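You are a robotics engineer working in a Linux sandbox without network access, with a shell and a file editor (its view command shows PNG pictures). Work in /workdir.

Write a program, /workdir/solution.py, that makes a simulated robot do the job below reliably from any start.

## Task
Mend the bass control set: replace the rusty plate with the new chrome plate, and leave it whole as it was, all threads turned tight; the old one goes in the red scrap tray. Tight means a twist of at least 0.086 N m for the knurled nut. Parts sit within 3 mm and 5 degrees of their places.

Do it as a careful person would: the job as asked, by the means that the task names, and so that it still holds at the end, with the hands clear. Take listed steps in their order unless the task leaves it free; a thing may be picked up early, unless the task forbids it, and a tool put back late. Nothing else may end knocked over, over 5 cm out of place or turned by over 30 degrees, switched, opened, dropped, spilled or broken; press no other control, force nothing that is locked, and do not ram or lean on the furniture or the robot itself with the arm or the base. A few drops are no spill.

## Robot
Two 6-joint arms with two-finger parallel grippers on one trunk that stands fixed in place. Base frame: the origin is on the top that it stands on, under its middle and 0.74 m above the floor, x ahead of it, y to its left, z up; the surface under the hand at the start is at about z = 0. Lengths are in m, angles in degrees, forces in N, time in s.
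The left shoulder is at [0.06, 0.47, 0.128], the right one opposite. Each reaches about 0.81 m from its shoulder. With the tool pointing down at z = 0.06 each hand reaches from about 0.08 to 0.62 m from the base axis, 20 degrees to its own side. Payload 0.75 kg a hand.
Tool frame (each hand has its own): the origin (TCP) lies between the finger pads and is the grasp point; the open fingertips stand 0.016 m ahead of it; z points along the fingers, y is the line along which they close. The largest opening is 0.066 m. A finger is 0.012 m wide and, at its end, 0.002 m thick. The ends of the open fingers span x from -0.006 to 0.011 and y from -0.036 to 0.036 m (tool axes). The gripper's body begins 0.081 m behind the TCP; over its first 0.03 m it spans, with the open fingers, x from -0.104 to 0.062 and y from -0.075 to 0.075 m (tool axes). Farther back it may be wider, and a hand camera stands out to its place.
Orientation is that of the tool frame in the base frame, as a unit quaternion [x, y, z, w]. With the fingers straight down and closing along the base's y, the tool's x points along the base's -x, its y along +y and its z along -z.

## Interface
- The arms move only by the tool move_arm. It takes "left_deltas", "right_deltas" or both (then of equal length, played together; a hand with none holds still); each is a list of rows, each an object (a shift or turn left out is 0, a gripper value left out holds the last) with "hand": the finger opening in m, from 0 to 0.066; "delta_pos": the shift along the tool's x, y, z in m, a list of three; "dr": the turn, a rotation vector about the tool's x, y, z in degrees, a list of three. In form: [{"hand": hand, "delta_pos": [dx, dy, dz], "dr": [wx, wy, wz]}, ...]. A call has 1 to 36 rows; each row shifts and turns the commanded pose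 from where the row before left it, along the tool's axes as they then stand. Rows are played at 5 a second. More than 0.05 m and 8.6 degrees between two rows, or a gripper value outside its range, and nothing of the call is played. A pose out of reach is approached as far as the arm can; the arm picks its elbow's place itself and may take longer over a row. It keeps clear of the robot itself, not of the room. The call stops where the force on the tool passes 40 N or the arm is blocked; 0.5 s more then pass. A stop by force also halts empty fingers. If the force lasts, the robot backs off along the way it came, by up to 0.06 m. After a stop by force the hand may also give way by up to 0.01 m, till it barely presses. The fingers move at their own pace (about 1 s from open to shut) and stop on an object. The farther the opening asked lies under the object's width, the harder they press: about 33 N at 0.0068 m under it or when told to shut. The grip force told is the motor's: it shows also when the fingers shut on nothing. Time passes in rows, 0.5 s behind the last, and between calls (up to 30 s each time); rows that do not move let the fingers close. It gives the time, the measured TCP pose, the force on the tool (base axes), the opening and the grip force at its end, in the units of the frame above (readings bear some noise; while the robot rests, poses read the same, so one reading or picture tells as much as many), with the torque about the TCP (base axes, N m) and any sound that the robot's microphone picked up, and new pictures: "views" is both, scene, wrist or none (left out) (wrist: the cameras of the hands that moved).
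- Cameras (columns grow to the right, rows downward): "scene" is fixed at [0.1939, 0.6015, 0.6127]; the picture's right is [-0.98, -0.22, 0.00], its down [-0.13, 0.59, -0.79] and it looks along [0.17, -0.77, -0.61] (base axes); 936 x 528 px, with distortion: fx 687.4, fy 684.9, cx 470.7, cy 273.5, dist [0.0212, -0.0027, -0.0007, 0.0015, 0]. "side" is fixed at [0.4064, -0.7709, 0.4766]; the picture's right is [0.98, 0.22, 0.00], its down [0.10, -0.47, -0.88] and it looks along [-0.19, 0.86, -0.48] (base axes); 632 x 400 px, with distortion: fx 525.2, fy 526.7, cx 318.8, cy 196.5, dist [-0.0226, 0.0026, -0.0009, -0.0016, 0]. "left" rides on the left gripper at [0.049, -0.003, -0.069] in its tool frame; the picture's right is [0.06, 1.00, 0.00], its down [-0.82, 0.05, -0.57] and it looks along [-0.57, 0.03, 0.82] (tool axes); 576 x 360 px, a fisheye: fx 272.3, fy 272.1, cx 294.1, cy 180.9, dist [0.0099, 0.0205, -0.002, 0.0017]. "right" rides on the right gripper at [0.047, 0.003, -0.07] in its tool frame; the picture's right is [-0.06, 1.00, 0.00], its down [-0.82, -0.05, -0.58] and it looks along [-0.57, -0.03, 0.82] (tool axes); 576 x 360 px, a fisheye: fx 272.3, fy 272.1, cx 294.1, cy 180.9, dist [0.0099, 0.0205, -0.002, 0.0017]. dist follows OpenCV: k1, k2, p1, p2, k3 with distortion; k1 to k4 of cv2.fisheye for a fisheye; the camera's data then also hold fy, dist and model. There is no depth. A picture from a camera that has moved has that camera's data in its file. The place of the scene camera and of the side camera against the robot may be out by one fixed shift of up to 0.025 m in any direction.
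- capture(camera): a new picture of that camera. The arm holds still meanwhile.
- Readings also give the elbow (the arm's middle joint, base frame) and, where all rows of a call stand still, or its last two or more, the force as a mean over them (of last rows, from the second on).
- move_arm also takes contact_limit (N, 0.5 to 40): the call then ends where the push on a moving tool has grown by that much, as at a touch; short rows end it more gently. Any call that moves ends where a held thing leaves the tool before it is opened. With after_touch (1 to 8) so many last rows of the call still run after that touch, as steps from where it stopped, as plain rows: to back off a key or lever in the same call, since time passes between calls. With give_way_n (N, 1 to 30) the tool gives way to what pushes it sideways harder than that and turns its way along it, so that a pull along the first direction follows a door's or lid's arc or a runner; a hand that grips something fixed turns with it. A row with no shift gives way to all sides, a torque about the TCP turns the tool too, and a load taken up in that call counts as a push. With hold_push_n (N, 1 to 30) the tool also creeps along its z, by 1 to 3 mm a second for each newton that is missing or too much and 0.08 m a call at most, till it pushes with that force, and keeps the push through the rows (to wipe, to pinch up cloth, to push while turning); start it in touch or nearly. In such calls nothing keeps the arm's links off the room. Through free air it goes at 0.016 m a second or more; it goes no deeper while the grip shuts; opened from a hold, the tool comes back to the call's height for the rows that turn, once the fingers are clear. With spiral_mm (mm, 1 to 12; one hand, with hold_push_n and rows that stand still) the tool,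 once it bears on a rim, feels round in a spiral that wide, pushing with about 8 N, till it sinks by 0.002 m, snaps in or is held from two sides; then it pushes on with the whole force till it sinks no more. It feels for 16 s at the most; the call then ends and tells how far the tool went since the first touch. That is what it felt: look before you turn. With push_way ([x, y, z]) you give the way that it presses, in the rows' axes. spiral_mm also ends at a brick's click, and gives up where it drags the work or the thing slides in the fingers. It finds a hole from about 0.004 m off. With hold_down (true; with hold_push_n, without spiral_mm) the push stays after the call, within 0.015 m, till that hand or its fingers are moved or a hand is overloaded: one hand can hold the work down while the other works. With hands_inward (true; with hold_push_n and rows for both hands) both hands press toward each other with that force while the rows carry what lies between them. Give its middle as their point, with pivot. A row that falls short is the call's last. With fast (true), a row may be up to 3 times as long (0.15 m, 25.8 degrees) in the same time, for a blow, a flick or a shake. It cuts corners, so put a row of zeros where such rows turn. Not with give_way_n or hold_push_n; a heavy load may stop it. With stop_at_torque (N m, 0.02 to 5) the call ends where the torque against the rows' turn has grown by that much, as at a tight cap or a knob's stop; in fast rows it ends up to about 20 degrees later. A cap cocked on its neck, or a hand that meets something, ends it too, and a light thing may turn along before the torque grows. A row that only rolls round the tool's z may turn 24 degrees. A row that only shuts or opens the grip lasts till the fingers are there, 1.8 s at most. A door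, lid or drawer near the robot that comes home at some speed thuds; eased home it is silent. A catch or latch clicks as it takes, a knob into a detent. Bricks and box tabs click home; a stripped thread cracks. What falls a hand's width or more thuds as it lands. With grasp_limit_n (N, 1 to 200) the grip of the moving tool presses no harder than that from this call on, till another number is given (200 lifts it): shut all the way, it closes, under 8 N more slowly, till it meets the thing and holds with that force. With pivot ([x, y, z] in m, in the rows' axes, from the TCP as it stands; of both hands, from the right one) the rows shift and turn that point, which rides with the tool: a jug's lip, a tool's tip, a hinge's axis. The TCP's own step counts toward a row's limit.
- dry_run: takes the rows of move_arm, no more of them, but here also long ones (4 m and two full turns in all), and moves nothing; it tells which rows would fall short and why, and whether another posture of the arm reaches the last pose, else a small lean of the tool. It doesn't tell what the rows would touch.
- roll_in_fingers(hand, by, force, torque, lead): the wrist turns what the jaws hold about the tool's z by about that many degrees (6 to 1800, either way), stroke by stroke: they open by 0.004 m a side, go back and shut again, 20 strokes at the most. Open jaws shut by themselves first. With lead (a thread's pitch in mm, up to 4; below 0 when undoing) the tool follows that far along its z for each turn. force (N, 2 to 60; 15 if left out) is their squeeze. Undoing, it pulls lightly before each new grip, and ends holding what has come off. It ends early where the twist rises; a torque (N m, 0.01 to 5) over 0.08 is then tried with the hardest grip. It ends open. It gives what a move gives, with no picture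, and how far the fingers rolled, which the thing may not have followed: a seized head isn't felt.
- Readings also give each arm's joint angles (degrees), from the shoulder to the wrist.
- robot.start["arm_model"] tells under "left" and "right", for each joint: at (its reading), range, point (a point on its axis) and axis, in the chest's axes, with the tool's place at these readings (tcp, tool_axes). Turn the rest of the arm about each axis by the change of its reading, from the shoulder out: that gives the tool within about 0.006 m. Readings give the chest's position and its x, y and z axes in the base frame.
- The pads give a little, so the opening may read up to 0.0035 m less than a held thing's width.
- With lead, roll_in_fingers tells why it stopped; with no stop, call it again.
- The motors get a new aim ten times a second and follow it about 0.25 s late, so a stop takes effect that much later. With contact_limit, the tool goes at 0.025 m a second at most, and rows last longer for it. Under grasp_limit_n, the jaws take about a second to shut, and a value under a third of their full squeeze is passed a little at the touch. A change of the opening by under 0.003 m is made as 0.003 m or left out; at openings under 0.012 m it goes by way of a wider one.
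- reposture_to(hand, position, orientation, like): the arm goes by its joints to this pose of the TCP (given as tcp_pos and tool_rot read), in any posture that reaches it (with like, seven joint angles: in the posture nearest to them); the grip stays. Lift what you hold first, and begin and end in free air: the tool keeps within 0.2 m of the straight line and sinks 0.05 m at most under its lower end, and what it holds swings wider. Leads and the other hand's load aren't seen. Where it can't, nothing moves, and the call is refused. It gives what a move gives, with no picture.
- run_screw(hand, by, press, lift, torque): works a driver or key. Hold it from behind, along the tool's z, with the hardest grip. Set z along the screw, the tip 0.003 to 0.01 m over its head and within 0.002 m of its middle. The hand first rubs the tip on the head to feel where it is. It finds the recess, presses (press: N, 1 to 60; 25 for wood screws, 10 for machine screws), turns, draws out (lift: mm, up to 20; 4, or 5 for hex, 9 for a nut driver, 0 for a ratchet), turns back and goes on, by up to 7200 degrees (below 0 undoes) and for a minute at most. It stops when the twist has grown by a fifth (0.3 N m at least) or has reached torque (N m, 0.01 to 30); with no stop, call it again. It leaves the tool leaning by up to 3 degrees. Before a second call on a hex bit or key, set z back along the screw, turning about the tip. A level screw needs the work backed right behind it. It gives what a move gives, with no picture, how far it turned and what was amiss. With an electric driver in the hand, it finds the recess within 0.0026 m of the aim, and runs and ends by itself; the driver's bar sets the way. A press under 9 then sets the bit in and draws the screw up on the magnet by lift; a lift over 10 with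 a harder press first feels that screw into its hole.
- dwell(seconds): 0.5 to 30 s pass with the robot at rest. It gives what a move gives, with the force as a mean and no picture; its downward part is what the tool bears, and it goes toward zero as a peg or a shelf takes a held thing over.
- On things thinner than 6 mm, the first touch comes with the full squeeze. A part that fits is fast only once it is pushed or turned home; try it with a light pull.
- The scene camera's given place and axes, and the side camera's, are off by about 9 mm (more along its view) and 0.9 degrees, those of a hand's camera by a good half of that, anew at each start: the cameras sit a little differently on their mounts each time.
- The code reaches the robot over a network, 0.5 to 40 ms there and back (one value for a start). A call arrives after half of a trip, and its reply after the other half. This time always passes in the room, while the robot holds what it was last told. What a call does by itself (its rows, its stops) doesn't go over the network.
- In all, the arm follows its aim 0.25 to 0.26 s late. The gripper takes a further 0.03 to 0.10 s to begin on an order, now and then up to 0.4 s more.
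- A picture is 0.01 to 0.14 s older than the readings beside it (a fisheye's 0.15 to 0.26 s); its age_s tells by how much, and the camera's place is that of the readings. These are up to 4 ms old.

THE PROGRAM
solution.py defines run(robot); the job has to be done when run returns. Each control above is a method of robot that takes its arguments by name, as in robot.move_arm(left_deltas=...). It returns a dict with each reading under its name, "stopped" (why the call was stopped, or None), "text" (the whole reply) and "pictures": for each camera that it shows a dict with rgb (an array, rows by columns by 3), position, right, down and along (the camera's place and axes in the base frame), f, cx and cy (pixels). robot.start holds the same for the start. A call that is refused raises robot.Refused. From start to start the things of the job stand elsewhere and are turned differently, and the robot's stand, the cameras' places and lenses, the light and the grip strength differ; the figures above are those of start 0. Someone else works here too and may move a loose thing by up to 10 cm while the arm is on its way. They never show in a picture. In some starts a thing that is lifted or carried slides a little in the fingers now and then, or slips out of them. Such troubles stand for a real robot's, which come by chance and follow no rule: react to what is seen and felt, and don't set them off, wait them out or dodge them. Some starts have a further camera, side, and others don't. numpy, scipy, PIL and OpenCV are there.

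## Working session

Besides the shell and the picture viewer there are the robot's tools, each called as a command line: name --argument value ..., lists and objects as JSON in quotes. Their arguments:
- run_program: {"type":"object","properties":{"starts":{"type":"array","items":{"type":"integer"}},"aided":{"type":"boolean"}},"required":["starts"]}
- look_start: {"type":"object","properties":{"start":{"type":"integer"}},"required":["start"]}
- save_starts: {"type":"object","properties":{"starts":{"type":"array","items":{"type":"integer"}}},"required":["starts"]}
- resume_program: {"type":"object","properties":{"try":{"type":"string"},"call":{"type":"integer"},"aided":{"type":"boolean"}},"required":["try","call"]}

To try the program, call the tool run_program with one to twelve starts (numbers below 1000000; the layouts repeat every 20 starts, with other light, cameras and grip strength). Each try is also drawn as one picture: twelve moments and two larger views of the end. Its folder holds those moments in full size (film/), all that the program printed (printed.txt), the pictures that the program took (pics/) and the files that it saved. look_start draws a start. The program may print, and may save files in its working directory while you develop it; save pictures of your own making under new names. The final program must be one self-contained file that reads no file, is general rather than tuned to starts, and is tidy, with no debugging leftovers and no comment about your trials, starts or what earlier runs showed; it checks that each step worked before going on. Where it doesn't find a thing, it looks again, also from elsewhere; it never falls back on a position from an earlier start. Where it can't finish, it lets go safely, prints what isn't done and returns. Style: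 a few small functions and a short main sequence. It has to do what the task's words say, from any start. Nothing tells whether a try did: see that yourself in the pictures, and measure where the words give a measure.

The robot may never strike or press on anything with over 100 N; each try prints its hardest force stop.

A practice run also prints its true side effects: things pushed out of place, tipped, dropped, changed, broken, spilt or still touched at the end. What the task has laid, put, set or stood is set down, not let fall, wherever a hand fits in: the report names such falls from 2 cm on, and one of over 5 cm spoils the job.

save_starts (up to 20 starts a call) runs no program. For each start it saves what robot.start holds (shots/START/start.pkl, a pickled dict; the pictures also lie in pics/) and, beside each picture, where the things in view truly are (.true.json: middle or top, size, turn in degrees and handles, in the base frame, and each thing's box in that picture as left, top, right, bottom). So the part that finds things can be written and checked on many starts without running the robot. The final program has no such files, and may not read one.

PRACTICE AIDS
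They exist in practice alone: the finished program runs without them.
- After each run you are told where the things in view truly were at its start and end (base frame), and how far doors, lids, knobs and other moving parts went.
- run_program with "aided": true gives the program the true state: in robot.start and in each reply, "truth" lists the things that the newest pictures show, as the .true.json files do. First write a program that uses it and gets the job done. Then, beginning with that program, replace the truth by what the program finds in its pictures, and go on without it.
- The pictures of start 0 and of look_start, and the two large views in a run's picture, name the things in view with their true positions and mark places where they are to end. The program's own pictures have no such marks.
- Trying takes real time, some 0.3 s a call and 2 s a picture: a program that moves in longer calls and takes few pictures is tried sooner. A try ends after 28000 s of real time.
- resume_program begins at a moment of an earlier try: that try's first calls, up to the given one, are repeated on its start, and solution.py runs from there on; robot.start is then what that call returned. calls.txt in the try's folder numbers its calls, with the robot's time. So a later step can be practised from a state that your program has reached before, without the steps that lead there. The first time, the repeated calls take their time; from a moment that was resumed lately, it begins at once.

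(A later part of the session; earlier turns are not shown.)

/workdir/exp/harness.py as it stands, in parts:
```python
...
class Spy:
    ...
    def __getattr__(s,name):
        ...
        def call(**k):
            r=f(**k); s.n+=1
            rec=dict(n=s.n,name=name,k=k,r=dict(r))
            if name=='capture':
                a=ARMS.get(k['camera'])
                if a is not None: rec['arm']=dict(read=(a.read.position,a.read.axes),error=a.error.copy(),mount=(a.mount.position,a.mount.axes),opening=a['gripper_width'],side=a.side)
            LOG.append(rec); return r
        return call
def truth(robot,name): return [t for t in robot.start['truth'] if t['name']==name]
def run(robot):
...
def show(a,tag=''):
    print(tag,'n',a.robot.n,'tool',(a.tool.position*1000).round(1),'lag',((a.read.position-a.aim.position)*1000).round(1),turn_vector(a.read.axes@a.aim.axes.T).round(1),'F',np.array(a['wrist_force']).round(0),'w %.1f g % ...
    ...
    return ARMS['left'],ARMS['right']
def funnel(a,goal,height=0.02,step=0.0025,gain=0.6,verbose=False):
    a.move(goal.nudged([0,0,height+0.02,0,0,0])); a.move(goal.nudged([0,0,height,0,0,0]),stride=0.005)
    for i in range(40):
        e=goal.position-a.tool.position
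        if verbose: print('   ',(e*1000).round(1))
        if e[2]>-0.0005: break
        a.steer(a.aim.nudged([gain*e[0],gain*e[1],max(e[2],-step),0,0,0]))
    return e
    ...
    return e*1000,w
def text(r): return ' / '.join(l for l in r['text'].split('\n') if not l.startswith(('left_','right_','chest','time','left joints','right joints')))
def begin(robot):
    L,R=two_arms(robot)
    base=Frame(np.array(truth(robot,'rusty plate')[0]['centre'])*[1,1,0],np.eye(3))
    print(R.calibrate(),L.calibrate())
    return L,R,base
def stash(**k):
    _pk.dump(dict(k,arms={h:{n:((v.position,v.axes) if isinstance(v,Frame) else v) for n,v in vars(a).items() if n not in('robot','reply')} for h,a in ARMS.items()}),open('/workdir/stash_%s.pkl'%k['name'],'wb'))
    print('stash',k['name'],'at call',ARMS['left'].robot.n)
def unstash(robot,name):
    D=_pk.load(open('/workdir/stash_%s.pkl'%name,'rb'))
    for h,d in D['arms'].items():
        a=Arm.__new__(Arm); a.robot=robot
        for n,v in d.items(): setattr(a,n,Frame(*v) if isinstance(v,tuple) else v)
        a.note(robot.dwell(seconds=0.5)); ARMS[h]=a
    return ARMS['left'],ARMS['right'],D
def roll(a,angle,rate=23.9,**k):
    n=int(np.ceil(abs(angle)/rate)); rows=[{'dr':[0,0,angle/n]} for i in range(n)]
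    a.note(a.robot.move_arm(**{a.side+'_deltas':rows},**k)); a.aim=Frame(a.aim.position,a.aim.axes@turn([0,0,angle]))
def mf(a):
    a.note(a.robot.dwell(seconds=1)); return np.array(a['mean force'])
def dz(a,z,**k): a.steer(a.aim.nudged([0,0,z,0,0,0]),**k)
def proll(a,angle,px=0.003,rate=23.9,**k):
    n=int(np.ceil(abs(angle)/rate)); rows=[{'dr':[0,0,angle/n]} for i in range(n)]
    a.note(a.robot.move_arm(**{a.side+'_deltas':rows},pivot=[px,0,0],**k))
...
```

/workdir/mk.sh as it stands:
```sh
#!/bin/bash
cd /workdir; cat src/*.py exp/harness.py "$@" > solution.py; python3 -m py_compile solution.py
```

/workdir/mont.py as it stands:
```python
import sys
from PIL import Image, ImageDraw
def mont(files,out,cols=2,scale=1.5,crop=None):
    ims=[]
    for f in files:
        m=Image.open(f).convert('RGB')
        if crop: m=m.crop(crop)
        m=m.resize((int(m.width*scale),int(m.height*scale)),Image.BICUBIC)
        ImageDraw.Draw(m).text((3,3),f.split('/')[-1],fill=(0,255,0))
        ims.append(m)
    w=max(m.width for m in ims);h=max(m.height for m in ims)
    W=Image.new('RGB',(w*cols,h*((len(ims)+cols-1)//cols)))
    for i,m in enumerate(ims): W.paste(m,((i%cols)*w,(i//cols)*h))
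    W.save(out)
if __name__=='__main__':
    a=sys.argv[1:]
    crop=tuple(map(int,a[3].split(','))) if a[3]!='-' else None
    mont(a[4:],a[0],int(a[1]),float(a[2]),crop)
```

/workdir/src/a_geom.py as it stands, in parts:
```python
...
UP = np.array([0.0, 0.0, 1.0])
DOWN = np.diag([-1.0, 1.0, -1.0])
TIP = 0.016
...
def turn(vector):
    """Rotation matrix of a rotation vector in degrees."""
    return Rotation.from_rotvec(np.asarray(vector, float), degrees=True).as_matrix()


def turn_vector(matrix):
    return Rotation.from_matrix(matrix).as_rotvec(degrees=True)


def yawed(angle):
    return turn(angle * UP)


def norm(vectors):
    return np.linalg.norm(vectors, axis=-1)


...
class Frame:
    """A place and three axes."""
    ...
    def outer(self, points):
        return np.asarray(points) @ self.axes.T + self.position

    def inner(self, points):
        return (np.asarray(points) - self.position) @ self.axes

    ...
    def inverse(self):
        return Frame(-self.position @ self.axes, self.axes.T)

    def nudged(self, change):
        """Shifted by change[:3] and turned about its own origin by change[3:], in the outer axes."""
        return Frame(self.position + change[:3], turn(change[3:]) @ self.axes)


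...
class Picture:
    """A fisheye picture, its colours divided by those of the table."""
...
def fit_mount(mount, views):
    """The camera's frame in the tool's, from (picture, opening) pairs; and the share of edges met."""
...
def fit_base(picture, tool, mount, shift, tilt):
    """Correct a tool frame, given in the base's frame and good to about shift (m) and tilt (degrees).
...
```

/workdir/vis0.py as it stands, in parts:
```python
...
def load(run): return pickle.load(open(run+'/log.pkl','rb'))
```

View /workdir/pics/m.png

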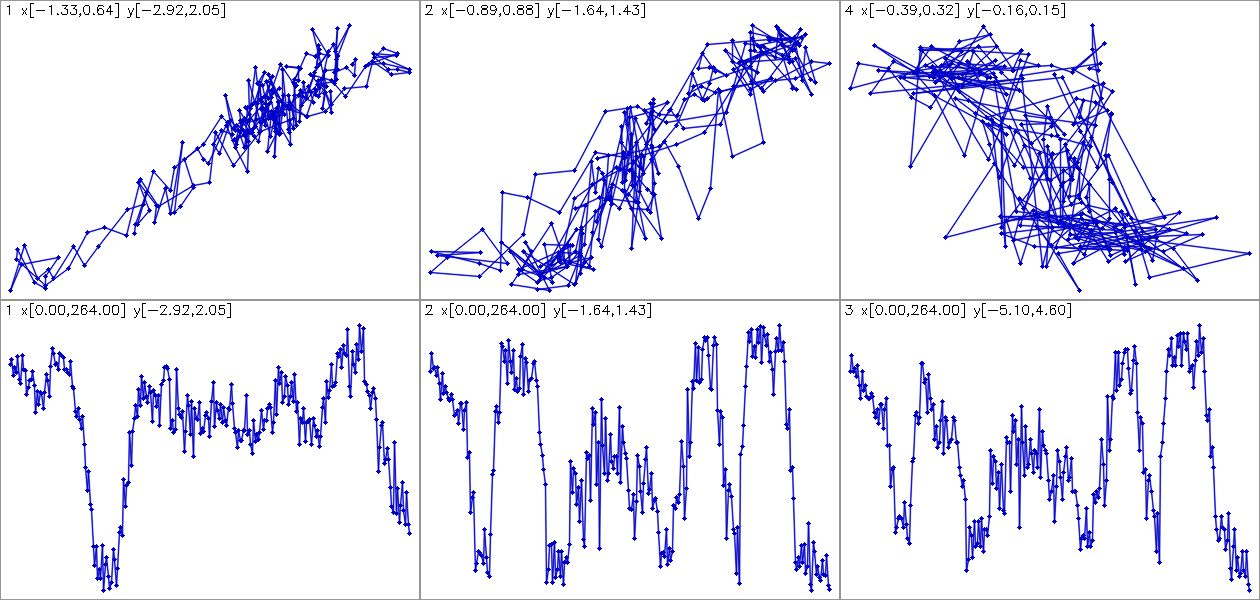

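```bash
cd /workdir && cat > src/b_arm.py <<'E'


# ---------------------------------------------------------------- arms

GRIP_X = 0.003            # where along the tool's x a part is held
WRIST = 0.2               # from the TCP back to the wrist joint
REACH = 0.582             # from the shoulder to the wrist, with the elbow still well bent
CRUISE = 0.102            # TCP height at which a carried part clears the set
JOINT_STIFFNESS = 170.0   # N m / rad


def raised(frame, height):
    return Frame(frame.position + height * UP, frame.axes)


class Arm:
    """One arm: what it was told (aim), what its motors read (read) and where it truly is (tool)."""

    def __init__(self, robot, side):
        self.robot, self.side = robot, side
        self.sign = 1 if side == "left" else -1
        self.shoulder = np.array([0.06, 0.47 * self.sign, 0.128])
        self.note(robot.start)
        self.aim = self.read
        self.error = np.zeros(6)
        shot = robot.start["pictures"][side]
        axes = Rotation.from_matrix(np.c_[shot["right"], shot["down"], shot["along"]]).as_matrix()
        self.mount = self.read.inverse() @ Frame(shot["position"], axes)

    def note(self, reply):
        self.reply = reply
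        self.read = Frame(self["tcp_pos"], Rotation.from_quat(self["tool_rot"]).as_matrix())

    def __getitem__(self, reading):
        return self.reply[f"{self.side}_{reading}"]

    @property
    def tool(self):
        return self.read.nudged(self.error)

    def stretch(self, goal):
        """How far the wrist would be from the shoulder."""
        return norm(goal.nudged(-self.error).outer([0, 0, -WRIST]) - self.shoulder)

    def play(self, rows, aim, **options):
        """Play rows that end at aim. Tells whether they were all played."""
        for first in range(0, len(rows), 36):
            self.note(self.robot.move_arm(**{self.side + "_deltas": rows[first:first + 36]}, **options))
            if self.reply["stopped"] or "short" in self.reply["text"]:
                self.aim = self.read
                return False
        self.aim = aim
        return True

    def steer(self, aim, stride=0.03, still=0, **options):
        """Lead the aim along a straight line to a new one."""
        spin = turn_vector(self.aim.axes.T @ aim.axes)
        count = int(max(norm(aim.position - self.aim.position) / stride, norm(spin) / 8)) + 1
        shift = self.aim.inner(aim.position) / count
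        rows = [{"delta_pos": (shift @ turn(spin * k / count)).tolist(), "dr": (spin / count).tolist()}
                for k in range(count)]
        return self.play(rows + [{}] * still, aim, **options)

    def move(self, goal, **options):
        return self.steer(goal.nudged(-self.error), **options)

    def fingers(self, opening, force=200):
        self.play([{"hand": opening}, {}, {}], self.aim, grasp_limit_n=force)

    def roll(self, angle, **options):
        """Turn about the axis of the held part; clockwise from above is positive."""
        count = int(abs(angle) / 23) + 1
        pivot = Frame([GRIP_X, 0, 0], np.eye(3))
        aim = self.aim @ pivot @ Frame(np.zeros(3), yawed(angle)) @ pivot.inverse()
        return self.play([{"dr": [0, 0, angle / count]}] * count, aim, pivot=[GRIP_X, 0, 0], **options)

    def relax(self):
        """Take the strain out of shoulder and elbow, so that the hand neither presses nor drifts."""
        for _ in range(2):
            self.note(self.robot.dwell(seconds=0.6))
            wrist = self.read.outer([0, 0, -WRIST])
            axis = np.cross(UP, wrist - self.shoulder)
            change = np.zeros(6)
            for joint in (self.shoulder, self["elbow"]):
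                spin = axis * (axis @ np.cross(wrist - joint, self["mean force"])) / (axis @ axis) / JOINT_STIFFNESS
                change += np.r_[np.cross(spin, self.read.position - joint), np.degrees(spin)]
            self.steer(self.aim.nudged(change))

    def glide(self, goal, force=9.0, gain=0.6, step=0.0025):
        """Go straight up or down to a true frame in short steps, steering sideways by the readings.

        The joints keep sliding one way, so their friction does not upset the steering.
        Tells whether the goal's height was reached before the force was.
        """
        way = np.sign(goal.position[2] - self.tool.position[2])
        for _ in range(80):
            miss = goal.position - self.tool.position
            if way * miss[2] < 0.0004:
                return True
            rise = way * np.clip(abs(miss[2]), 0.001, step * (2 if abs(miss[2]) > 0.02 else 1))
            sideways = np.clip(gain * miss[:2], -0.004, 0.004)
            if not self.steer(self.aim.nudged(np.r_[sideways, rise, 0, 0, 0])) or -way * self["wrist_force"][2] > force:
                break
        return False

    def align(self, goal):
        """One correction of the hand's turn and of its place in plan."""
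        miss = goal.position - self.tool.position
        self.steer(self.aim.nudged(np.r_[miss[:2], -0.003, turn_vector(goal.axes @ self.tool.axes.T)]))

    def travel(self, goal):
        """Go over everything to the point above goal, arriving from above."""
        if self.tool.position[2] < CRUISE:
            self.steer(raised(self.aim, CRUISE + 0.012 - self.tool.position[2]), stride=0.015)
        over = raised(goal, max(CRUISE + 0.012 - goal.position[2], 0.012))
        self.turn_to(over)
        self.steer(raised(self.aim, -0.012), stride=0.004)

    def wrist_turn(self, frame):
        """The angle that the last joint takes for a frame that points about downward."""
        outward = frame.outer([0, 0, -WRIST]) - self.shoulder
        ahead = np.arctan2(frame.axes[1, 1], frame.axes[0, 1]) - np.pi / 2
        return (np.degrees(ahead - np.arctan2(outward[1], outward[0])) + 180) % 360 - 180

    def turn_to(self, goal):
        """Move to a goal, turning the wrist the way round that its range allows."""
        swing = self.wrist_turn(goal) - self.wrist_turn(self.tool)
        if abs(swing) > 100:
            self.roll(-swing)
        self.move(goal)

    def picture(self):
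        return Picture(self.robot.capture(camera=self.side)["pictures"][self.side])

    def calibrate(self):
        views = []
        self.move(Frame([0.25, 0.25 * self.sign, 0.22], turn([0, 20, 0]) @ DOWN))
        for opening in (0.025, 0.066):
            self.fingers(opening)
            views.append((self.picture(), self["gripper_width"]))
        self.mount, met = fit_mount(self.mount, views)
        return met

    def sight(self, base, shift=0.002, tilt=0.7):
        """Learn from a picture of the base how far the readings are off."""
        picture = self.picture()
        tool, met = fit_base(picture, base.inverse() @ self.tool, self.mount, shift, tilt)
        tool = base @ tool
        self.error = np.r_[tool.position - self.read.position, turn_vector(tool.axes @ self.read.axes.T)]
        return picture, met
E
python3 - <<'E'
s=open('/workdir/exp/harness.py').read()
i=s.index('def funnel(');j=s.index('def text(')
s=s[:i]+s[j:]
s=s[:s.index('def roll(a')]+'''def mf(a):
    a.note(a.robot.dwell(seconds=1)); return np.array(a['mean force'])
def dz(a,z,**k): a.steer(a.aim.nudged([0,0,z,0,0,0]),**k)
def mm(v): return (np.asarray(v)*1000).round(1)
'''
s=s.replace("LOG.append(rec); return r","LOG.append(rec)\n            if name!='capture' and text(r): print('   [%d %s] %s'%(s.n,name,text(r)))\n            return r")
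s=s.replace("if not l.startswith(('left_'","if l and not l.startswith(('left_'")
open('/workdir/exp/harness.py','w').write(s)
E
cat > exp/flow.py <<'E'
def hold(place,z,yaw=0.):
    axes=yawed(yaw)@DOWN
    return Frame(np.r_[place[:2],z+TIP]-axes[:,0]*GRIP_X,axes)
def approach(a,goal,base):
    a.travel(goal); p,met=a.sight(base); a.align(goal); return met
def home(a): a.travel(Frame([0.25,0.27*a.sign,0.16],DOWN))
def park(a,spot,z,base):
    g=hold(spot,z); approach(a,g,base); a.glide(raised(g,0.004)); ok=a.glide(raised(g,-0.006),force=7.5,step=0.0015,gain=0.3); show(a,'park')
    a.relax(); a.fingers(0.034); a.glide(raised(a.tool,0.022)); dz(a,0.03); a.picture()
def pull_knob(a,pot,spot,base):
    a.fingers(0.036); g=hold(pot,0.047); approach(a,g,base); a.glide(g); a.relax(); a.fingers(0); show(a,'knob')
    print(a.glide(raised(a.tool,0.016),force=30)); park(a,spot,0.003,base)
def yaw_for(a,place,turn_):
    return turn_-a.wrist_turn(hold(place,0.04))
def unscrew(a,pot,spot,base):
    a.fingers(0.028); g=hold(pot,0.0372,yaw_for(a,pot,-135)); approach(a,g,base); a.glide(g); a.relax(); show(a,'nut')
    for i in range(14):
        p0=a.tool.inner(np.r_[pot[:2],0.036]); a.fingers(0); a.roll(-270); print('  ',i,mm(p0),mm(a.tool.inner(np.r_[pot[:2],0.036])),a['gripper_width'],a['joint angles'][6],np.array(a['wrist_force']).round(0))
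        if i>=7:
            t=a.tool
            if a.glide(raised(t,0.003),force=10,gain=0.3,step=0.0015): break
            a.relax()
        a.fingers(0.028); a.roll(270)
        miss=g.position-a.tool.position; a.steer(a.aim.nudged(np.r_[0.5*miss[:2],0.00056,0,0,0]))
    print(a.glide(raised(t,0.018))); a.picture(); park(a,spot,0.0012,base)
def plate_grip(P,flip,lean,off=0.):
    axes=P.axes@yawed(90*flip)@turn([0,-lean,0])@DOWN
    return Frame(P.outer([0,-flip*off,0])-axes@[GRIP_X,0,0.012],axes)
E
cat > exp/m8.py <<'E'
def main(robot):
    L,R,base=begin(robot)
    a=L; pots=[base.outer([0,y,0]) for y in (0.052,0,-0.052)]
    a.move(Frame(pots[0]+[0,0,0.17],DOWN),still=3); a.sight(base,0.008,4)
    for p in pots: pull_knob(a,p,p+[-0.11,0,0],base)
    for p in pots: unscrew(a,p,p+[-0.065,0,0],base)
    stash(name='bare',base=base.position)
E
./mk.sh exp/flow.py exp/m8.py
```

```text
(no output)
```

run_program --starts '[4]' --aided true

```text
start 4: the program ran to its end; ended at 618 s after 602 calls; force stops 0; side effects: none; picture: runs/016_start4/film.png
truly, at the start (base frame, m): chrome plate middle [0.296, 0.291, 0.019], turned -29.0 degrees; knurled nut middle [0.266, 0.112, 0.039], turned -90.0 degrees; dome knob middle [0.266, 0.112, 0.053], turned -90.0 degrees; knurled nut middle [0.266, 0.06, 0.039], turned -90.0 degrees; dome knob middle [0.266, 0.06, 0.053], turned -90.0 degrees; knurled nut middle [0.266, 0.008, 0.039], turned -90.0 degrees; dome knob middle [0.266, 0.008, 0.053], turned -90.0 degrees; rusty plate middle [0.266, 0.06, 0.035], turned -90.0 degrees; red scrap tray top [0.298, -0.105, 0.004], turned 82.0 degrees; scrap tray middle [0.298, -0.105, 0.014], turned 82.0 degrees; plate rest middle [0.296,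 0.291, 0.009], turned -119.0 degrees; leaflet middle [0.549, 0.128, 0.133], turned -90.0 degrees; keeper bar middle [0.306, -0.38, 0.018], turned -90.0 degrees; keeper bar middle [0.251, -0.38, 0.018], turned -90.0 degrees; ribbed board middle [0.251, -0.38, 0.007], turned -90.0 degrees; ferrite bar middle [0.196, -0.38, 0.018], turned -90.0 degrees
truly, at the end (base frame, m): chrome plate middle [0.296, 0.291, 0.019], turned -29.0 degrees; knurled nut middle [0.201, 0.108, 0.003], turned -158.0 degrees; dome knob middle [0.157, 0.109, 0.009], turned -90.0 degrees; knurled nut middle [0.2, 0.057, 0.003], turned -158.0 degrees; dome knob middle [0.154, 0.067, 0.009], turned -106.0 degrees; knurled nut middle [0.201, 0.005, 0.003], turned -159.0 degrees; dome knob middle [0.172, 0.056, 0.01], turned 132.0 degrees; rusty plate middle [0.266, 0.061, 0.035], turned -90.0 degrees; red scrap tray top [0.298, -0.105, 0.004], turned 82.0 degrees; scrap tray middle [0.298, -0.105, 0.014], turned 82.0 degrees; keeper bar middle [0.251, -0.38, 0.018], turned -90.0 degrees; keeper bar middle [0.306, -0.38, 0.018], turned -90.0 degrees; ferrite bar middle [0.196, -0.38, 0.018], turned -90.0 degrees; ribbed board middle [0.251, -0.38, 0.007], turned -90.0 degrees; plate rest middle [0.296, 0.291, 0.009], turned -119.0 degrees; leaflet middle [0.549, 0.128, 0.133], turned -90.0 degrees
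grees)
park n 209 tool [163.    6.9  95. ] lag [0. 0. 0.] [0. 0. 0.] F [ 3. -8.  0.] w 18.8 g 33 
   [230 move_arm] left hand out of reach, approached as far as the arm can: row 5 (row 5: the arm would meet the robot's body; short by 0.001 m and 21.0 degrees)
nut n 253 tool [264.  113.2  52.8] lag [-0.4 -3.1  2.9] [-0.7  0.2 -0.5] F [1. 2. 0.] w 27.8 g 0 
   0 [ 2.1  0.6 16.8] [ 3.6 -0.1 17.4] 0.0148 126.9 [ 2. -1.  6.]
   1 [ 0.3  0.1 16.1] [ 1.7  0.1 16.7] 0.0145 127.2 [ 4. -6.  1.]
   2 [ 1.5 -0.2 16. ] [ 2.9 -0.  16.6] 0.0148 127.1 [ 5. -7.  2.]
   3 [ 2.1  0.1 16. ] [ 4.1 -0.2 16.7] 0.0148 127.0 [ 5. -6.  4.]
   4 [ 3.8 -0.  16.2] [ 5.1  0.  16.9] 0.0148 127.4 [ 4. -5.  1.]
   5 [ 2.8  0.3 16.6] [ 4.1  0.1 17. ] 0.0148 127.1 [ 4. -6.  2.]
   6 [ 3.8  0.3 16.3] [ 4.8 -0.2 17. ] 0.0148 127.1 [ 5. -5.  1.]
   7 [ 3.2  0.9 16.7] [ 4.   0.2 17.2] 0.0148 127.0 [ 4. -5. -0.]
True
park n 334 tool [204.1 111.4  15.8] lag [ 2.  -6.6 10.6] [-1.7 -0.4 -0.2] F [ 1. -2. 11.] w 14.8 g 33 
nut n 377 tool [264.2  59.7  53.8] lag [-0.4 -3.4  3.5] [-0.8  0.1 -0.6] F [ 1. -1. -1.] w 27.8 g 0 
   0 [ 1.6 -1.  17.8] [ 2.7 -0.6 18.5] 0.0148 127.6 [0. 0. 4.]
   1 [-2.2  0.2 17.2] [ 0.5 -0.6 18.1] 0.0145 127.6 [  6. -10.   2.]
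   2 [ 1.8 -0.6 17.4] [ 3.5 -0.6 18.1] 0.0148 127.9 [ 3. -4.  2.]
   3 [ 2.4 -0.2 17.3] [ 4.6 -0.6 18.1] 0.0148 127.8 [ 6. -7.  2.]
   4 [ 3.7 -0.3 17.4] [ 5.2 -0.6 18.4] 0.0148 127.7 [ 4. -7.  3.]
   5 [ 3.7  0.6 17.6] [ 5.  -0.6 18.4] 0.0148 127.7 [ 6. -5.  2.]
   6 [ 4.4  0.4 18. ] [ 5.4 -0.6 18.7] 0.0148 127.9 [ 3. -4.  2.]
   7 [ 3.8  0.5 18. ] [ 5.2 -0.5 18.4] 0.0148 127.7 [ 3. -6.  0.]
True
park n 459 tool [203.9  60.4  16.3] lag [-1.2 -5.9 12.5] [-1.4 -0.4 -0.5] F [-2.  3. 10.] w 14.5 g 32 
nut n 504 tool [265.    6.8  55.8] lag [-0.4 -3.5  2.7] [-0.5  0.1 -0.8] F [ 2. -6.  1.] w 27.8 g 0 
   0 [ 0.3 -1.7 19.8] [ 1.1 -0.1 20. ] 0.0145 127.8 [ 2. -8.  5.]
   1 [-0.  -1.6 18.8] [ 1.7 -0.1 19.4] 0.0145 127.7 [ 3. -8.  1.]
   2 [ 0.2  0.4 18.9] [ 2.2 -0.1 19.4] 0.0145 127.7 [  4. -10.   2.]
   3 [ 2.5  0.4 19. ] [ 4.1 -0.  19.5] 0.0148 127.9 [ 5. -8.  3.]
   4 [ 2.6 -0.4 18.8] [ 4.6 -0.2 19.5] 0.0148 127.8 [  6. -10.   2.]
   5 [ 3.7  0.4 19. ] [ 4.9 -0.4 19.6] 0.0148 128.2 [ 5. -9.  1.]
   6 [ 4.1  1.3 18.9] [ 5.   0.1 19.7] 0.0148 127.8 [  5. -10.   2.]
   7 [ 3.2  0.8 19.3] [ 4.5 -0.  20. ] 0.0148 128.2 [ 4. -9. -1.]
True
park n 584 tool [203.9   7.3  16.6] lag [-0.7 -6.1 11. ] [-1.5 -0.3 -0.3] F [ 1. -5.  8.] w 14.8 g 33 
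stash bare at call 602
```

```bash
cd /workdir; head -45 runs/016*/printed.txt
```

```text
0.8618421052631579 0.881578947368421
knob n 34 tool [268.2 112.2  62.5] lag [3.4 1.3 0.5] [ 0.3 -0.2  0.3] F [ 3. -4.  2.] w 18.8 g 33 
   [37 move_arm] heard: pop
True
park n 73 tool [158.7 112.2  17.7] lag [ 3.9 -1.7  4.6] [-0.1 -0.8  0.1] F [-0.  2.  8.] w 18.8 g 33 
knob n 113 tool [268.9  60.2  61.9] lag [-0.5  0.5 -2.3] [ 0.6 -0.1 -0.3] F [ 0. -2.  0.] w 18.8 g 33 
   [116 move_arm] heard: pop
True
park n 153 tool [159.1  60.1  16.8] lag [ 3.2 -1.   5.1] [-0.1 -0.9 -0.1] F [ 0.  1. 10.] w 18.8 g 33 
knob n 191 tool [269.9   9.   62.1] lag [-0.2  1.5 -3.7] [ 0.8 -0.3  0. ] F [ 3. -5.  2.] w 18.8 g 33 
   [194 move_arm] heard: pop
True
   [204 move_arm] left hand out of reach, approached as far as the arm can: row 4 (row 4: the arm would meet the robot's body; short by 0.004 m and 0.0 degrees)
   [207 move_arm] left hand out of reach, approached as far as the arm can: row 1 (row 1: the arm would meet the robot's body; short by 0.004 m and 1.0 degrees)
   [208 move_arm] left hand out of reach, approached as far as the arm can: row 1 (row 1: the arm would meet the robot's body; short by 0.006 m and 0.0 degrees)
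   [209 move_arm] left hand out of reach, approached as far as the arm can: row 1 (row 1: the arm would meet the robot's body; short by 0.003 m and 0.0 degrees)
park n 209 tool [163.    6.9  95. ] lag [0. 0. 0.] [0. 0. 0.] F [ 3. -8.  0.] w 18.8 g 33 
   [230 move_arm] left hand out of reach, approached as far as the arm can: row 5 (row 5: the arm would meet the robot's body; short by 0.001 m and 21.0 degrees)
nut n 253 tool [264.  113.2  52.8] lag [-0.4 -3.1  2.9] [-0.7  0.2 -0.5] F [1. 2. 0.] w 27.8 g 0 
   0 [ 2.1  0.6 16.8] [ 3.6 -0.1 17.4] 0.0148 126.9 [ 2. -1.  6.]
   1 [ 0.3  0.1 16.1] [ 1.7  0.1 16.7] 0.0145 127.2 [ 4. -6.  1.]
   2 [ 1.5 -0.2 16. ] [ 2.9 -0.  16.6] 0.0148 127.1 [ 5. -7.  2.]
   3 [ 2.1  0.1 16. ] [ 4.1 -0.2 16.7] 0.0148 127.0 [ 5. -6.  4.]
   4 [ 3.8 -0.  16.2] [ 5.1  0.  16.9] 0.0148 127.4 [ 4. -5.  1.]
   5 [ 2.8  0.3 16.6] [ 4.1  0.1 17. ] 0.0148 127.1 [ 4. -6.  2.]
   6 [ 3.8  0.3 16.3] [ 4.8 -0.2 17. ] 0.0148 127.1 [ 5. -5.  1.]
   7 [ 3.2  0.9 16.7] [ 4.   0.2 17.2] 0.0148 127.0 [ 4. -5. -0.]
True
park n 334 tool [204.1 111.4  15.8] lag [ 2.  -6.6 10.6] [-1.7 -0.4 -0.2] F [ 1. -2. 11.] w 14.8 g 33 
nut n 377 tool [264.2  59.7  53.8] lag [-0.4 -3.4  3.5] [-0.8  0.1 -0.6] F [ 1. -1. -1.] w 27.8 g 0 
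   0 [ 1.6 -1.  17.8] [ 2.7 -0.6 18.5] 0.0148 127.6 [0. 0. 4.]
   1 [-2.2  0.2 17.2] [ 0.5 -0.6 18.1] 0.0145 127.6 [  6. -10.   2.]
   2 [ 1.8 -0.6 17.4] [ 3.5 -0.6 18.1] 0.0148 127.9 [ 3. -4.  2.]
   3 [ 2.4 -0.2 17.3] [ 4.6 -0.6 18.1] 0.0148 127.8 [ 6. -7.  2.]
   4 [ 3.7 -0.3 17.4] [ 5.2 -0.6 18.4] 0.0148 127.7 [ 4. -7.  3.]
   5 [ 3.7  0.6 17.6] [ 5.  -0.6 18.4] 0.0148 127.7 [ 6. -5.  2.]
   6 [ 4.4  0.4 18. ] [ 5.4 -0.6 18.7] 0.0148 127.9 [ 3. -4.  2.]
   7 [ 3.8  0.5 18. ] [ 5.2 -0.5 18.4] 0.0148 127.7 [ 3. -6.  0.]
True
park n 459 tool [203.9  60.4  16.3] lag [-1.2 -5.9 12.5] [-1.4 -0.4 -0.5] F [-2.  3. 10.] w 14.5 g 32 
nut n 504 tool [265.    6.8  55.8] lag [-0.4 -3.5  2.7] [-0.5  0.1 -0.8] F [ 2. -6.  1.] w 27.8 g 0 
   0 [ 0.3 -1.7 19.8] [ 1.1 -0.1 20. ] 0.0145 127.8 [ 2. -8.  5.]
   1 [-0.  -1.6 18.8] [ 1.7 -0.1 19.4] 0.0145 127.7 [ 3. -8.  1.]
   2 [ 0.2  0.4 18.9] [ 2.2 -0.1 19.4] 0.0145 127.7 [  4. -10.   2.]
   3 [ 2.5  0.4 19. ] [ 4.1 -0.  19.5] 0.0148 127.9 [ 5. -8.  3.]
```

```bash
cd /workdir && cat > t_log.py <<'E'
import sys,pickle,numpy as np
from scipy.spatial.transform import Rotation as Rot
np.set_printoptions(precision=1,suppress=True,linewidth=200)
D=pickle.load(open(sys.argv[1]+'/log.pkl','rb')); a,b=int(sys.argv[2]),int(sys.argv[3])
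h='left'
for l in D['log']:
    for s in ('left','right'):
        if s+'_deltas' in l['k']: h=s
    if not a<=l['n']<=b: continue
    r=l['r']
    if l['name']=='capture': print(l['n'],'capture',l['k']['camera'],l['arm']['error']*[1e3,1e3,1e3,1,1,1] if 'arm' in l else ''); continue
    R=Rot.from_quat(r[h+'_tool_rot']).as_matrix(); rows=l['k'].get(h+'_deltas',[])
    d=R@np.sum([x.get('delta_pos',[0,0,0]) for x in rows]+[[0,0,0]],axis=0); w=R@np.sum([x.get('dr',[0,0,0]) for x in rows]+[[0,0,0]],axis=0)
    print(l['n'],h[0],l['name'][:5],len(rows),'d',d*1000,'w',w if abs(w).max()>0.05 else '','p',np.array(r[h+'_tcp_pos'])*1000,'F',np.array(r.get(h+'_mean force',r[h+'_wrist_force'])),'tz',r[h+'_torque'][2],'o',r[h+'_gripper_width'])
E
python3 t_log.py runs/016_start4 478 508; python3 t_log.py runs/016_start4 548 590
```

```text
478 l move_ 3 d [ 0.3 -0.2 43.9] w  p [208.8  65.9 111. ] F [-0.5  0.1 -5.8] tz 0.03 o 0.0278
479 l move_ 9 d [0. 0. 0.] w [  -2.3    7.4 -204.6] p [208.3  65.2 116.3] F [  4.2 -11.4   0.4] tz 0.09 o 0.0278
480 l move_ 3 d [ 63.3 -48.7  -4. ] w [0.5 0.1 3.9] p [265.3  15.8 117.7] F [-6.4 12.  -2.3] tz 0.13 o 0.0278
481 l move_ 3 d [  0.   -0.3 -12. ] w  p [266.9  12.5 111.5] F [ 0.6 -0.7  3.9] tz 0.05 o 0.0278
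482 capture left [-4.9 -7.9  1.6 -2.9 -1.   5.6]
483 l move_ 1 d [-0.1  3.6 -3. ] w [1.5 0.8 0.2] p [264.8  17.4 105.1] F [-4.5  6.9 -0.5] tz 0.07 o 0.0278
484 l move_ 1 d [ 1.2 -0.9 -5. ] w  p [265.4  16.  101.1] F [-3.1  5.   0.9] tz 0.1 o 0.0278
485 l move_ 1 d [ 0.9 -0.1 -5. ] w  p [266.4  14.1  97.3] F [ 0.4 -0.8  2.8] tz 0.14 o 0.0278
486 l move_ 1 d [ 0.3  1.1 -5. ] w  p [267.2  14.6  92.6] F [ 0.1 -1.8  3.3] tz 0.09 o 0.0278
487 l move_ 1 d [-0.2  0.8 -5. ] w  p [266.7  16.1  86.9] F [ 0.5 -3.   3.2] tz 0.13 o 0.0278
488 l move_ 1 d [ 0.1 -0.1 -5. ] w  p [267.1  15.7  83.3] F [-0.2 -0.1  3.5] tz 0.08 o 0.0278
489 l move_ 1 d [-0.2  0.1 -5. ] w  p [267.   15.6  78.5] F [ 0.6 -0.6  2.4] tz 0.1 o 0.0278
490 l move_ 1 d [-0.1  0.2 -5. ] w  p [267.3  15.9  72.5] F [ 1.5 -2.9  3.8] tz 0.13 o 0.0278
491 l move_ 1 d [-0.3 -0.  -5. ] w  p [267.1  16.2  68.3] F [ 0.4 -0.9  3. ] tz 0.07 o 0.0278
492 l move_ 1 d [-0.2 -0.1 -2.5] w  p [267.   16.5  65.5] F [-0.6 -1.   2.9] tz 0.07 o 0.0278
493 l move_ 1 d [-0.1 -0.3 -2.5] w  p [267.1  16.   62.3] F [-1.7  0.7  2.3] tz 0.12 o 0.0278
494 l move_ 1 d [-0.2 -0.  -2.5] w  p [267.6  15.7  60.2] F [ 0.5 -1.6  2.6] tz 0.08 o 0.0278
495 l move_ 1 d [-0.5  0.2 -2.5] w  p [266.9  16.9  57.4] F [ 0.2 -2.1  2. ] tz 0.05 o 0.0278
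496 l move_ 1 d [-0.1 -0.5 -2.5] w  p [267.4  16.1  55.1] F [-0.1 -0.8  4.1] tz -0.02 o 0.0278
497 l move_ 1 d [-0.4 -0.1 -2.5] w  p [267.5  15.7  53.1] F [ 0.2 -0.6  3.7] tz -0.03 o 0.0278
498 l move_ 1 d [-0.4  0.2 -2.5] w  p [267.2  16.3  51. ] F [ 1.  -3.2  6. ] tz -0.07 o 0.0275
499 l move_ 1 d [-0.3 -0.2 -1.9] w  p [267.2  16.2  50.9] F [ 0.6 -2.   8.6] tz -0.05 o 0.0273
500 l move_ 1 d [-0.2 -0.1 -1.8] w  p [267.2  16.1  50.9] F [ 0.2 -3.  11.2] tz -0.06 o 0.027
501 l dwell 0 d [0. 0. 0.] w  p [267.2  16.1  50.9] F [ 1.6 -2.4 11.1] tz -0.04 o 0.027
502 l move_ 1 d [ 3.1 -6.8 21.4] w [-2.7 -1.2  0. ] p [267.6  14.6  50.7] F [-0.6  1.4 -5. ] tz -0.06 o 0.0278
503 l dwell 0 d [0. 0. 0.] w  p [267.7  14.4  51.1] F [-0.   0.3 -4.3] tz -0.06 o 0.0278
504 l move_ 1 d [-1.3  2.9 -8.4] w [ 1.1  0.5 -0. ] p [268.6  13.8  51.7] F [ 2.5 -5.7  0.6] tz -0.11 o 0.0278
505 l move_ 3 d [0. 0. 0.] w  p [270.7  16.4  51.4] F [ 1.9 -1.3  1. ] tz -0.1 o 0.0145
506 l move_ 12 d [0. 0. 0.] w [  6.5 -13.7 269.6] p [269.9  16.1  51.9] F [ 2.4 -7.7  4.6] tz -0.09 o 0.0145
507 l move_ 3 d [0. 0. 0.] w  p [270.8  14.1  51.7] F [ 1.8 -4.3  1.1] tz -0.11 o 0.0275
508 l move_ 12 d [0. 0. 0.] w [  -4.8   10.5 -269.8] p [269.   12.6  50.4] F [  4.2 -11.1   1.7] tz 0.11 o 0.0278
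548 l move_ 1 d [ 0.7 -1.2  2.5] w  p [270.3  20.6  57.5] F [-0.1  1.2 -4.6] tz -0.06 o 0.0148
549 l move_ 1 d [ 0.6 -0.8  2.5] w  p [270.8  19.3  60.7] F [-0.6  1.3 -5.7] tz -0.11 o 0.0148
550 l move_ 1 d [ 0.3 -0.   2.5] w  p [271.1  18.7  62.8] F [-0.3  1.8 -4.9] tz -0.06 o 0.0148
551 l move_ 1 d [0.1 0.3 2.5] w  p [270.7  19.1  64.1] F [ 0.2 -0.9 -5.1] tz -0.06 o 0.0148
552 l move_ 1 d [0.3 0.1 2.5] w  p [270.4  19.4  66.7] F [ 0.6 -1.6 -4.7] tz -0.06 o 0.0148
553 l move_ 1 d [ 0.5 -0.1  2.5] w  p [270.8  18.3  70.1] F [ 0.2  0.9 -5.5] tz -0.02 o 0.0148
554 capture left [-3.6 -7.   4.1 -3.  -1.4  6. ]
555 l move_ 3 d [ 0.5 -0.5 39.8] w  p [270.9  18.2 108.3] F [ 0.6 -0.5 -4.5] tz -0.02 o 0.0148
556 l move_ 9 d [-50.4  35.5  -4.9] w [ -1.3   3.7 -69.8] p [209.1  12.7 106.9] F [  4.8 -15.    0.3] tz 0.06 o 0.0148
557 l move_ 3 d [  0.   -0.1 -12. ] w  p [209.1  13.1  99.5] F [ 4.6 -9.6  0.8] tz 0.11 o 0.0148
558 capture left [-3.6 -7.   4.1 -3.  -1.4  6. ]
559 l move_ 1 d [ 0.2  3.  -3. ] w [ 0.5 -0.5  0.2] p [209.6  15.6  96.4] F [ 4.6 -9.8  0.8] tz 0.03 o 0.0148
560 l move_ 1 d [-0.2  0.2 -5. ] w  p [209.2  15.8  92.5] F [ 4.3 -8.8  1.4] tz 0.0 o 0.0148
561 l move_ 1 d [ 0.   0.1 -5. ] w  p [209.2  15.5  90. ] F [ 2.7 -6.7  1.7] tz 0.01 o 0.0148
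562 l move_ 1 d [ 0.   0.2 -5. ] w  p [209.4  15.3  86.8] F [ 2.3 -4.5  2.1] tz 0.02 o 0.0148
563 l move_ 1 d [-0.1  0.3 -5. ] w  p [208.9  15.9  82.9] F [ 2.  -2.6  1.5] tz 0.02 o 0.0148
564 l move_ 1 d [ 0.2 -0.  -5. ] w  p [209.1  15.8  79.9] F [ 0.4 -1.1  3. ] tz 0.02 o 0.0148
565 l move_ 1 d [ 0.1  0.  -5. ] w  p [209.1  15.8  75.5] F [ 1.  -1.4  3.3] tz 0.02 o 0.0148
566 l move_ 1 d [ 0.1  0.  -5. ] w  p [209.3  15.6  69.7] F [ 0.3 -0.3  3.9] tz 0.04 o 0.0148
567 l move_ 1 d [ 0.   0.2 -5. ] w  p [208.6  16.5  64.6] F [ 0.3 -2.8  2.9] tz 0.04 o 0.0148
568 l move_ 1 d [ 0.4 -0.4 -5. ] w  p [209.3  15.2  59.9] F [ 0.1 -1.7  3.5] tz 0.06 o 0.0148
569 l move_ 1 d [ 0.   0.4 -5. ] w  p [208.9  16.1  54.9] F [-0.1 -1.7  3.1] tz 0.02 o 0.0148
570 l move_ 1 d [ 0.2 -0.1 -5. ] w  p [208.9  15.9  49.7] F [ 0.5 -1.4  3.7] tz 0.04 o 0.0148
571 l move_ 1 d [ 0.2 -0.  -5. ] w  p [209.4  15.6  45.1] F [-0.5 -0.6  3.8] tz 0.06 o 0.0148
572 l move_ 1 d [-0.1  0.2 -5. ] w  p [209.3  15.3  40.1] F [ 1.3 -0.2  3.8] tz 0.1 o 0.0148
573 l move_ 1 d [ 0.   0.3 -5. ] w  p [209.1  16.   35.4] F [ 0.2 -0.4  4.4] tz 0.05 o 0.0148
574 l move_ 1 d [ 0.1 -0.  -2.5] w  p [209.1  15.5  33.2] F [ 0.1 -1.   3.5] tz 0.07 o 0.0148
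575 l move_ 1 d [ 0.1  0.3 -2.5] w  p [208.8  16.6  30.2] F [ 0.2 -0.9  3.5] tz 0.12 o 0.0148
576 l move_ 1 d [ 0.3 -0.4 -2.5] w  p [208.7  16.6  27.9] F [ 0.7 -0.4  3.2] tz 0.04 o 0.0148
577 l move_ 1 d [ 0.3 -0.4 -2.5] w  p [208.7  16.7  23.7] F [-0.2  2.   2.9] tz 0.1 o 0.0148
578 l move_ 1 d [ 0.3 -0.4 -2.5] w  p [209.2  16.3  21.1] F [-0.8  2.   2.5] tz 0.08 o 0.0148
579 l move_ 1 d [ 0.1 -0.2 -2.3] w  p [209.2  15.5  19.5] F [ 0.1 -0.3  2.5] tz 0.09 o 0.0148
580 l move_ 1 d [ 0.   0.3 -1. ] w  p [209.3  15.4  18.4] F [-1.5  1.7  2.2] tz 0.12 o 0.0148
581 l move_ 1 d [-0.   0.2 -1.5] w  p [209.2  15.3  16.9] F [ 1.2 -2.7  3. ] tz 0.11 o 0.0148
582 l move_ 1 d [ 0.   0.2 -1.5] w  p [209.3  15.2  16.5] F [ 0.3 -1.   3.8] tz 0.09 o 0.0148
583 l move_ 1 d [-0.   0.2 -1.5] w  p [209.5  15.3  15.1] F [ 0.2 -1.1  3.4] tz 0.1 o 0.0148
584 l move_ 1 d [-0.1  0.2 -1.5] w  p [209.2  15.4  14.2] F [ 0.9 -5.   8.3] tz 0.11 o 0.0148
585 l dwell 0 d [0. 0. 0.] w  p [209.2  15.4  14.2] F [ 1.1 -4.4  8.1] tz 0.07 o 0.0148
586 l move_ 1 d [ 2.3 -7.  14.5] w [-2.  -0.7  0. ] p [209.2  14.9  14.2] F [-1.   1.8 -3. ] tz -0.01 o 0.0148
587 l dwell 0 d [0. 0. 0.] w  p [209.4  14.8  14.8] F [-1.2  2.6 -3.1] tz 0.0 o 0.0148
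588 l move_ 1 d [-1.   3.1 -5.4] w [ 0.8  0.3 -0. ] p [209.9  14.8  15. ] F [ 0.3 -1.7 -0.5] tz -0.02 o 0.0148
589 l move_ 3 d [0. 0. 0.] w  p [209.6  14.6  15. ] F [-0.2 -0.1 -0.4] tz 0.04 o 0.0336
590 l move_ 1 d [ 0. -0.  5.] w  p [208.8  16.5  15.3] F [-1.2  1.5 -3.5] tz 0.0 o 0.0336
```

```bash
cd /workdir && sed -i 's/JOINT_STIFFNESS = 170.0/JOINT_STIFFNESS = 245.0/' src/b_arm.py && cat > exp/m9.py <<'E'
def main(robot):
    L,R,D=unstash(robot,'bare'); base=Frame(D['base'],np.eye(3))
    a=L
    for yaw in (0,90,-90):
        out=[]
        for y in (0.2,0.15,0.1,0.05,0,-0.05):
            for x in np.arange(0.2,0.03,-0.01):
                g=Frame([x,y,0.06],yawed(yaw)@DOWN).nudged(-a.error); s=a.aim.inverse()@g
                r=robot._r.dry_run(left_deltas=[{'delta_pos':s.position.tolist(),'dr':turn_vector(s.axes).tolist()}]); robot.n+=1
                if 'short' in r['text']: break
            out.append((y,round(x+0.01,2)))
        print(yaw,out)
    print(r)
    home(L)
    a=R; a.fingers(0.044)
    a.move(Frame(base.outer([0,-0.052,0.17]),DOWN),still=3); print(a.sight(base,0.008,4)[1])
    P=Frame(base.outer([0,0,0.035]),base.axes); g=plate_grip(P,1,15)
    print(approach(a,g,base),a.error*[1e3,1e3,1e3,1,1,1]); print(a.glide(g)); a.picture(); a.relax(); a.fingers(0); show(a,'plate'); a.picture()
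    print(a.glide(raised(a.tool,0.024),force=14)); show(a,'lifted'); a.picture()
    T=Frame([0.298,-0.105,0.008],yawed(-8)); g=plate_grip(T,1,15); a.travel(g); a.picture(); a.align(g)
    print(a.glide(raised(g,0.005)),a.glide(raised(g,-0.006),force=7.5,step=0.0015)); show(a,'tray'); a.picture(); a.relax(); a.fingers(0.042); a.glide(raised(a.tool,0.03)); dz(a,0.04); a.picture(); home(a)
    a=L; a.fingers(0.05)
    a.travel(Frame(base.outer([0,0.03,0.11]),DOWN)); print(a.sight(base)[1])
    C=Frame([0.296,0.291,0.019],yawed(61)); g=plate_grip(C,-1,0)
    a.travel(raised(g,0.12)); a.picture(); a.travel(g); a.picture()
    stash(name='chrome',base=base.position)
E
./mk.sh exp/flow.py exp/m9.py
```

```text
(no output)
```

resume_program --try "runs/016_start4" --call 602 --aided true

```text
start 4: the program ran to its end; ended at 714 s after 229 calls; force stops 0; side effects: none; picture: runs/017_start4/film.png
truly, at the start (base frame, m): chrome plate middle [0.296, 0.291, 0.019], turned -29.0 degrees; knurled nut middle [0.266, 0.112, 0.039], turned -90.0 degrees; dome knob middle [0.266, 0.112, 0.053], turned -90.0 degrees; knurled nut middle [0.266, 0.06, 0.039], turned -90.0 degrees; dome knob middle [0.266, 0.06, 0.053], turned -90.0 degrees; knurled nut middle [0.266, 0.008, 0.039], turned -90.0 degrees; dome knob middle [0.266, 0.008, 0.053], turned -90.0 degrees; rusty plate middle [0.266, 0.06, 0.035], turned -90.0 degrees; red scrap tray top [0.298, -0.105, 0.004], turned 82.0 degrees; scrap tray middle [0.298, -0.105, 0.014], turned 82.0 degrees; plate rest middle [0.296, 0.291, 0.009], turned -119.0 degrees; leaflet middle [0.549, 0.128, 0.133], turned -90.0 degrees; keeper bar middle [0.306, -0.38, 0.018], turned -90.0 degrees; keeper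 bar middle [0.251, -0.38, 0.018], turned -90.0 degrees; ribbed board middle [0.251, -0.38, 0.007], turned -90.0 degrees; ferrite bar middle [0.196, -0.38, 0.018], turned -90.0 degrees
truly, at the end (base frame, m): chrome plate middle [0.296, 0.291, 0.019], turned -29.0 degrees; knurled nut middle [0.201, 0.108, 0.003], turned -158.0 degrees; dome knob middle [0.157, 0.109, 0.009], turned -90.0 degrees; knurled nut middle [0.2, 0.057, 0.003], turned -158.0 degrees; dome knob middle [0.154, 0.067, 0.009], turned -106.0 degrees; knurled nut middle [0.201, 0.005, 0.003], turned -159.0 degrees; dome knob middle [0.172, 0.056, 0.01], turned 132.0 degrees; rusty plate middle [0.298, -0.103, 0.029], turned -96.0 degrees; red scrap tray top [0.299, -0.104, 0.004], turned 82.0 degrees; plate rest middle [0.296, 0.291, 0.009], turned -119.0 degrees; keeper bar middle [0.251, -0.38, 0.018], turned -90.0 degrees; keeper bar middle [0.306, -0.38, 0.018], turned -90.0 degrees; ferrite bar middle [0.196, -0.38, 0.018], turned -90.0 degrees; ribbed board middle [0.251, -0.38, 0.007], turned -90.0 degrees; scrap tray middle [0.299, -0.104, 0.014], turned 82.0 degrees; leaflet middle [0.549, 0.128, 0.133], turned -90.0 degrees
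t', 'centre': [0.201, 0.108, 0.003], 'size': [0.017, 0.017, 0.006], 'yaw': -158.0, 'tilt': 0, 'foot_top_z': [0.0, 0.006]}, {'name': 'dome knob', 'centre': [0.157, 0.109, 0.009], 'size': [0.02, 0.02, 0.018], 'yaw': -90.0, 'tilt': 0, 'foot_top_z': [0.0, 0.018]}, {'name': 'knurled nut', 'centre': [0.2, 0.057, 0.003], 'size': [0.017, 0.017, 0.006], 'yaw': -158.0, 'tilt': 0, 'foot_top_z': [0.0, 0.006]}, {'name': 'dome knob', 'centre': [0.154, 0.067, 0.009], 'size': [0.02, 0.02, 0.018], 'yaw': -106.0, 'tilt': 0, 'foot_top_z': [0.0, 0.018]}, {'name': 'knurled nut', 'centre': [0.201, 0.005, 0.003], 'size': [0.017, 0.017, 0.006], 'yaw': -159.0, 'tilt': 0, 'foot_top_z': [0.0, 0.006]}, {'name': 'dome knob', 'centre': [0.172, 0.056, 0.01], 'size': [0.02, 0.02, 0.018], 'yaw': 132.0, 'tilt': 90, 'foot_top_z': [-0.003, 0.022]}, {'name': 'rusty plate', 'centre': [0.266, 0.061, 0.035], 'size': [0.16, 0.032, 0.002], 'yaw': -90.0, 'tilt': 0, 'foot_top_z': [0.034, 0.036]}, {'name': 'red scrap tray', 'top': [0.298, -0.105, 0.004], 'size': [0.076, 0.2], 'yaw': 82.0}, {'name': 'scrap tray', 'centre': [0.298, -0.105, 0.014], 'size': [0.085, 0.21, 0.028], 'yaw': 82.0, 'tilt': 0, 'foot_top_z': [0.0, 0.028]}, {'name': 'keeper bar', 'centre': [0.251, -0.38, 0.018], 'size': [0.066, 0.009, 0.007], 'yaw': -90.0, 'tilt': 0, 'foot_top_z': [0.014, 0.021]}, {'name': 'keeper bar', 'centre': [0.306, -0.38, 0.018], 'size': [0.066, 0.009, 0.007], 'yaw': -90.0, 'tilt': 0, 'foot_top_z': [0.014, 0.021]}, {'name': 'ferrite bar', 'centre': [0.196, -0.38, 0.018], 'size': [0.056, 0.011, 0.007], 'yaw': -90.0, 'tilt': 0, 'foot_top_z': [0.014, 0.021]}, {'name': 'ribbed board', 'centre': [0.251, -0.38, 0.007], 'size': [0.09, 0.17, 0.014], 'yaw': -90.0, 'tilt': 0, 'foot_top_z': [0.0, 0.014]}, {'name': 'plate rest', 'centre':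 [0.296, 0.291, 0.009], 'size': [0.04, 0.12, 0.018], 'yaw': -119.0, 'tilt': 0, 'foot_top_z': [0.0, 0.018]}, {'name': 'leaflet', 'centre': [0.549, 0.128, 0.133], 'size': [0.42, 0.193, 0.265], 'yaw': -90.0, 'tilt': 0, 'foot_top_z': [0.0, 0.265]}], 'pictures': {}}
[54 32 29]
[47  4 16] [-0.91  5.7  -5.32 -3.21 -6.65  5.91]
True
plate n 159 tool [267.8  59.4  45.4] lag [ 4.8 -1.3  0.3] [-0.2 -0.5 -0.3] F [2. 3. 1.] w 31.0 g 33 
True
lifted n 174 tool [266.8  60.3  71.5] lag [ -4.2  -2.1 -14.3] [-1.6  0.5  0.7] F [-2. -2. -6.] w 31.0 g 33 
False False
tray n 197 tool [ 299.6 -103.8   38.2] lag [ 5.   3.1 12.2] [ 1.4 -1.1 -0.3] F [ 1.  1. 12.] w 31.0 g 33 
[54 29 39]
stash chrome at call 229
```

```bash
cd /workdir; tail -1 runs/017*/calls.txt; python3 mont.py pics/m.png 3 1.1 - $(ls runs/017_start4/pics/*{left,right}.png | sort | tail -11)
```

```text
831 713.8 s capture
```

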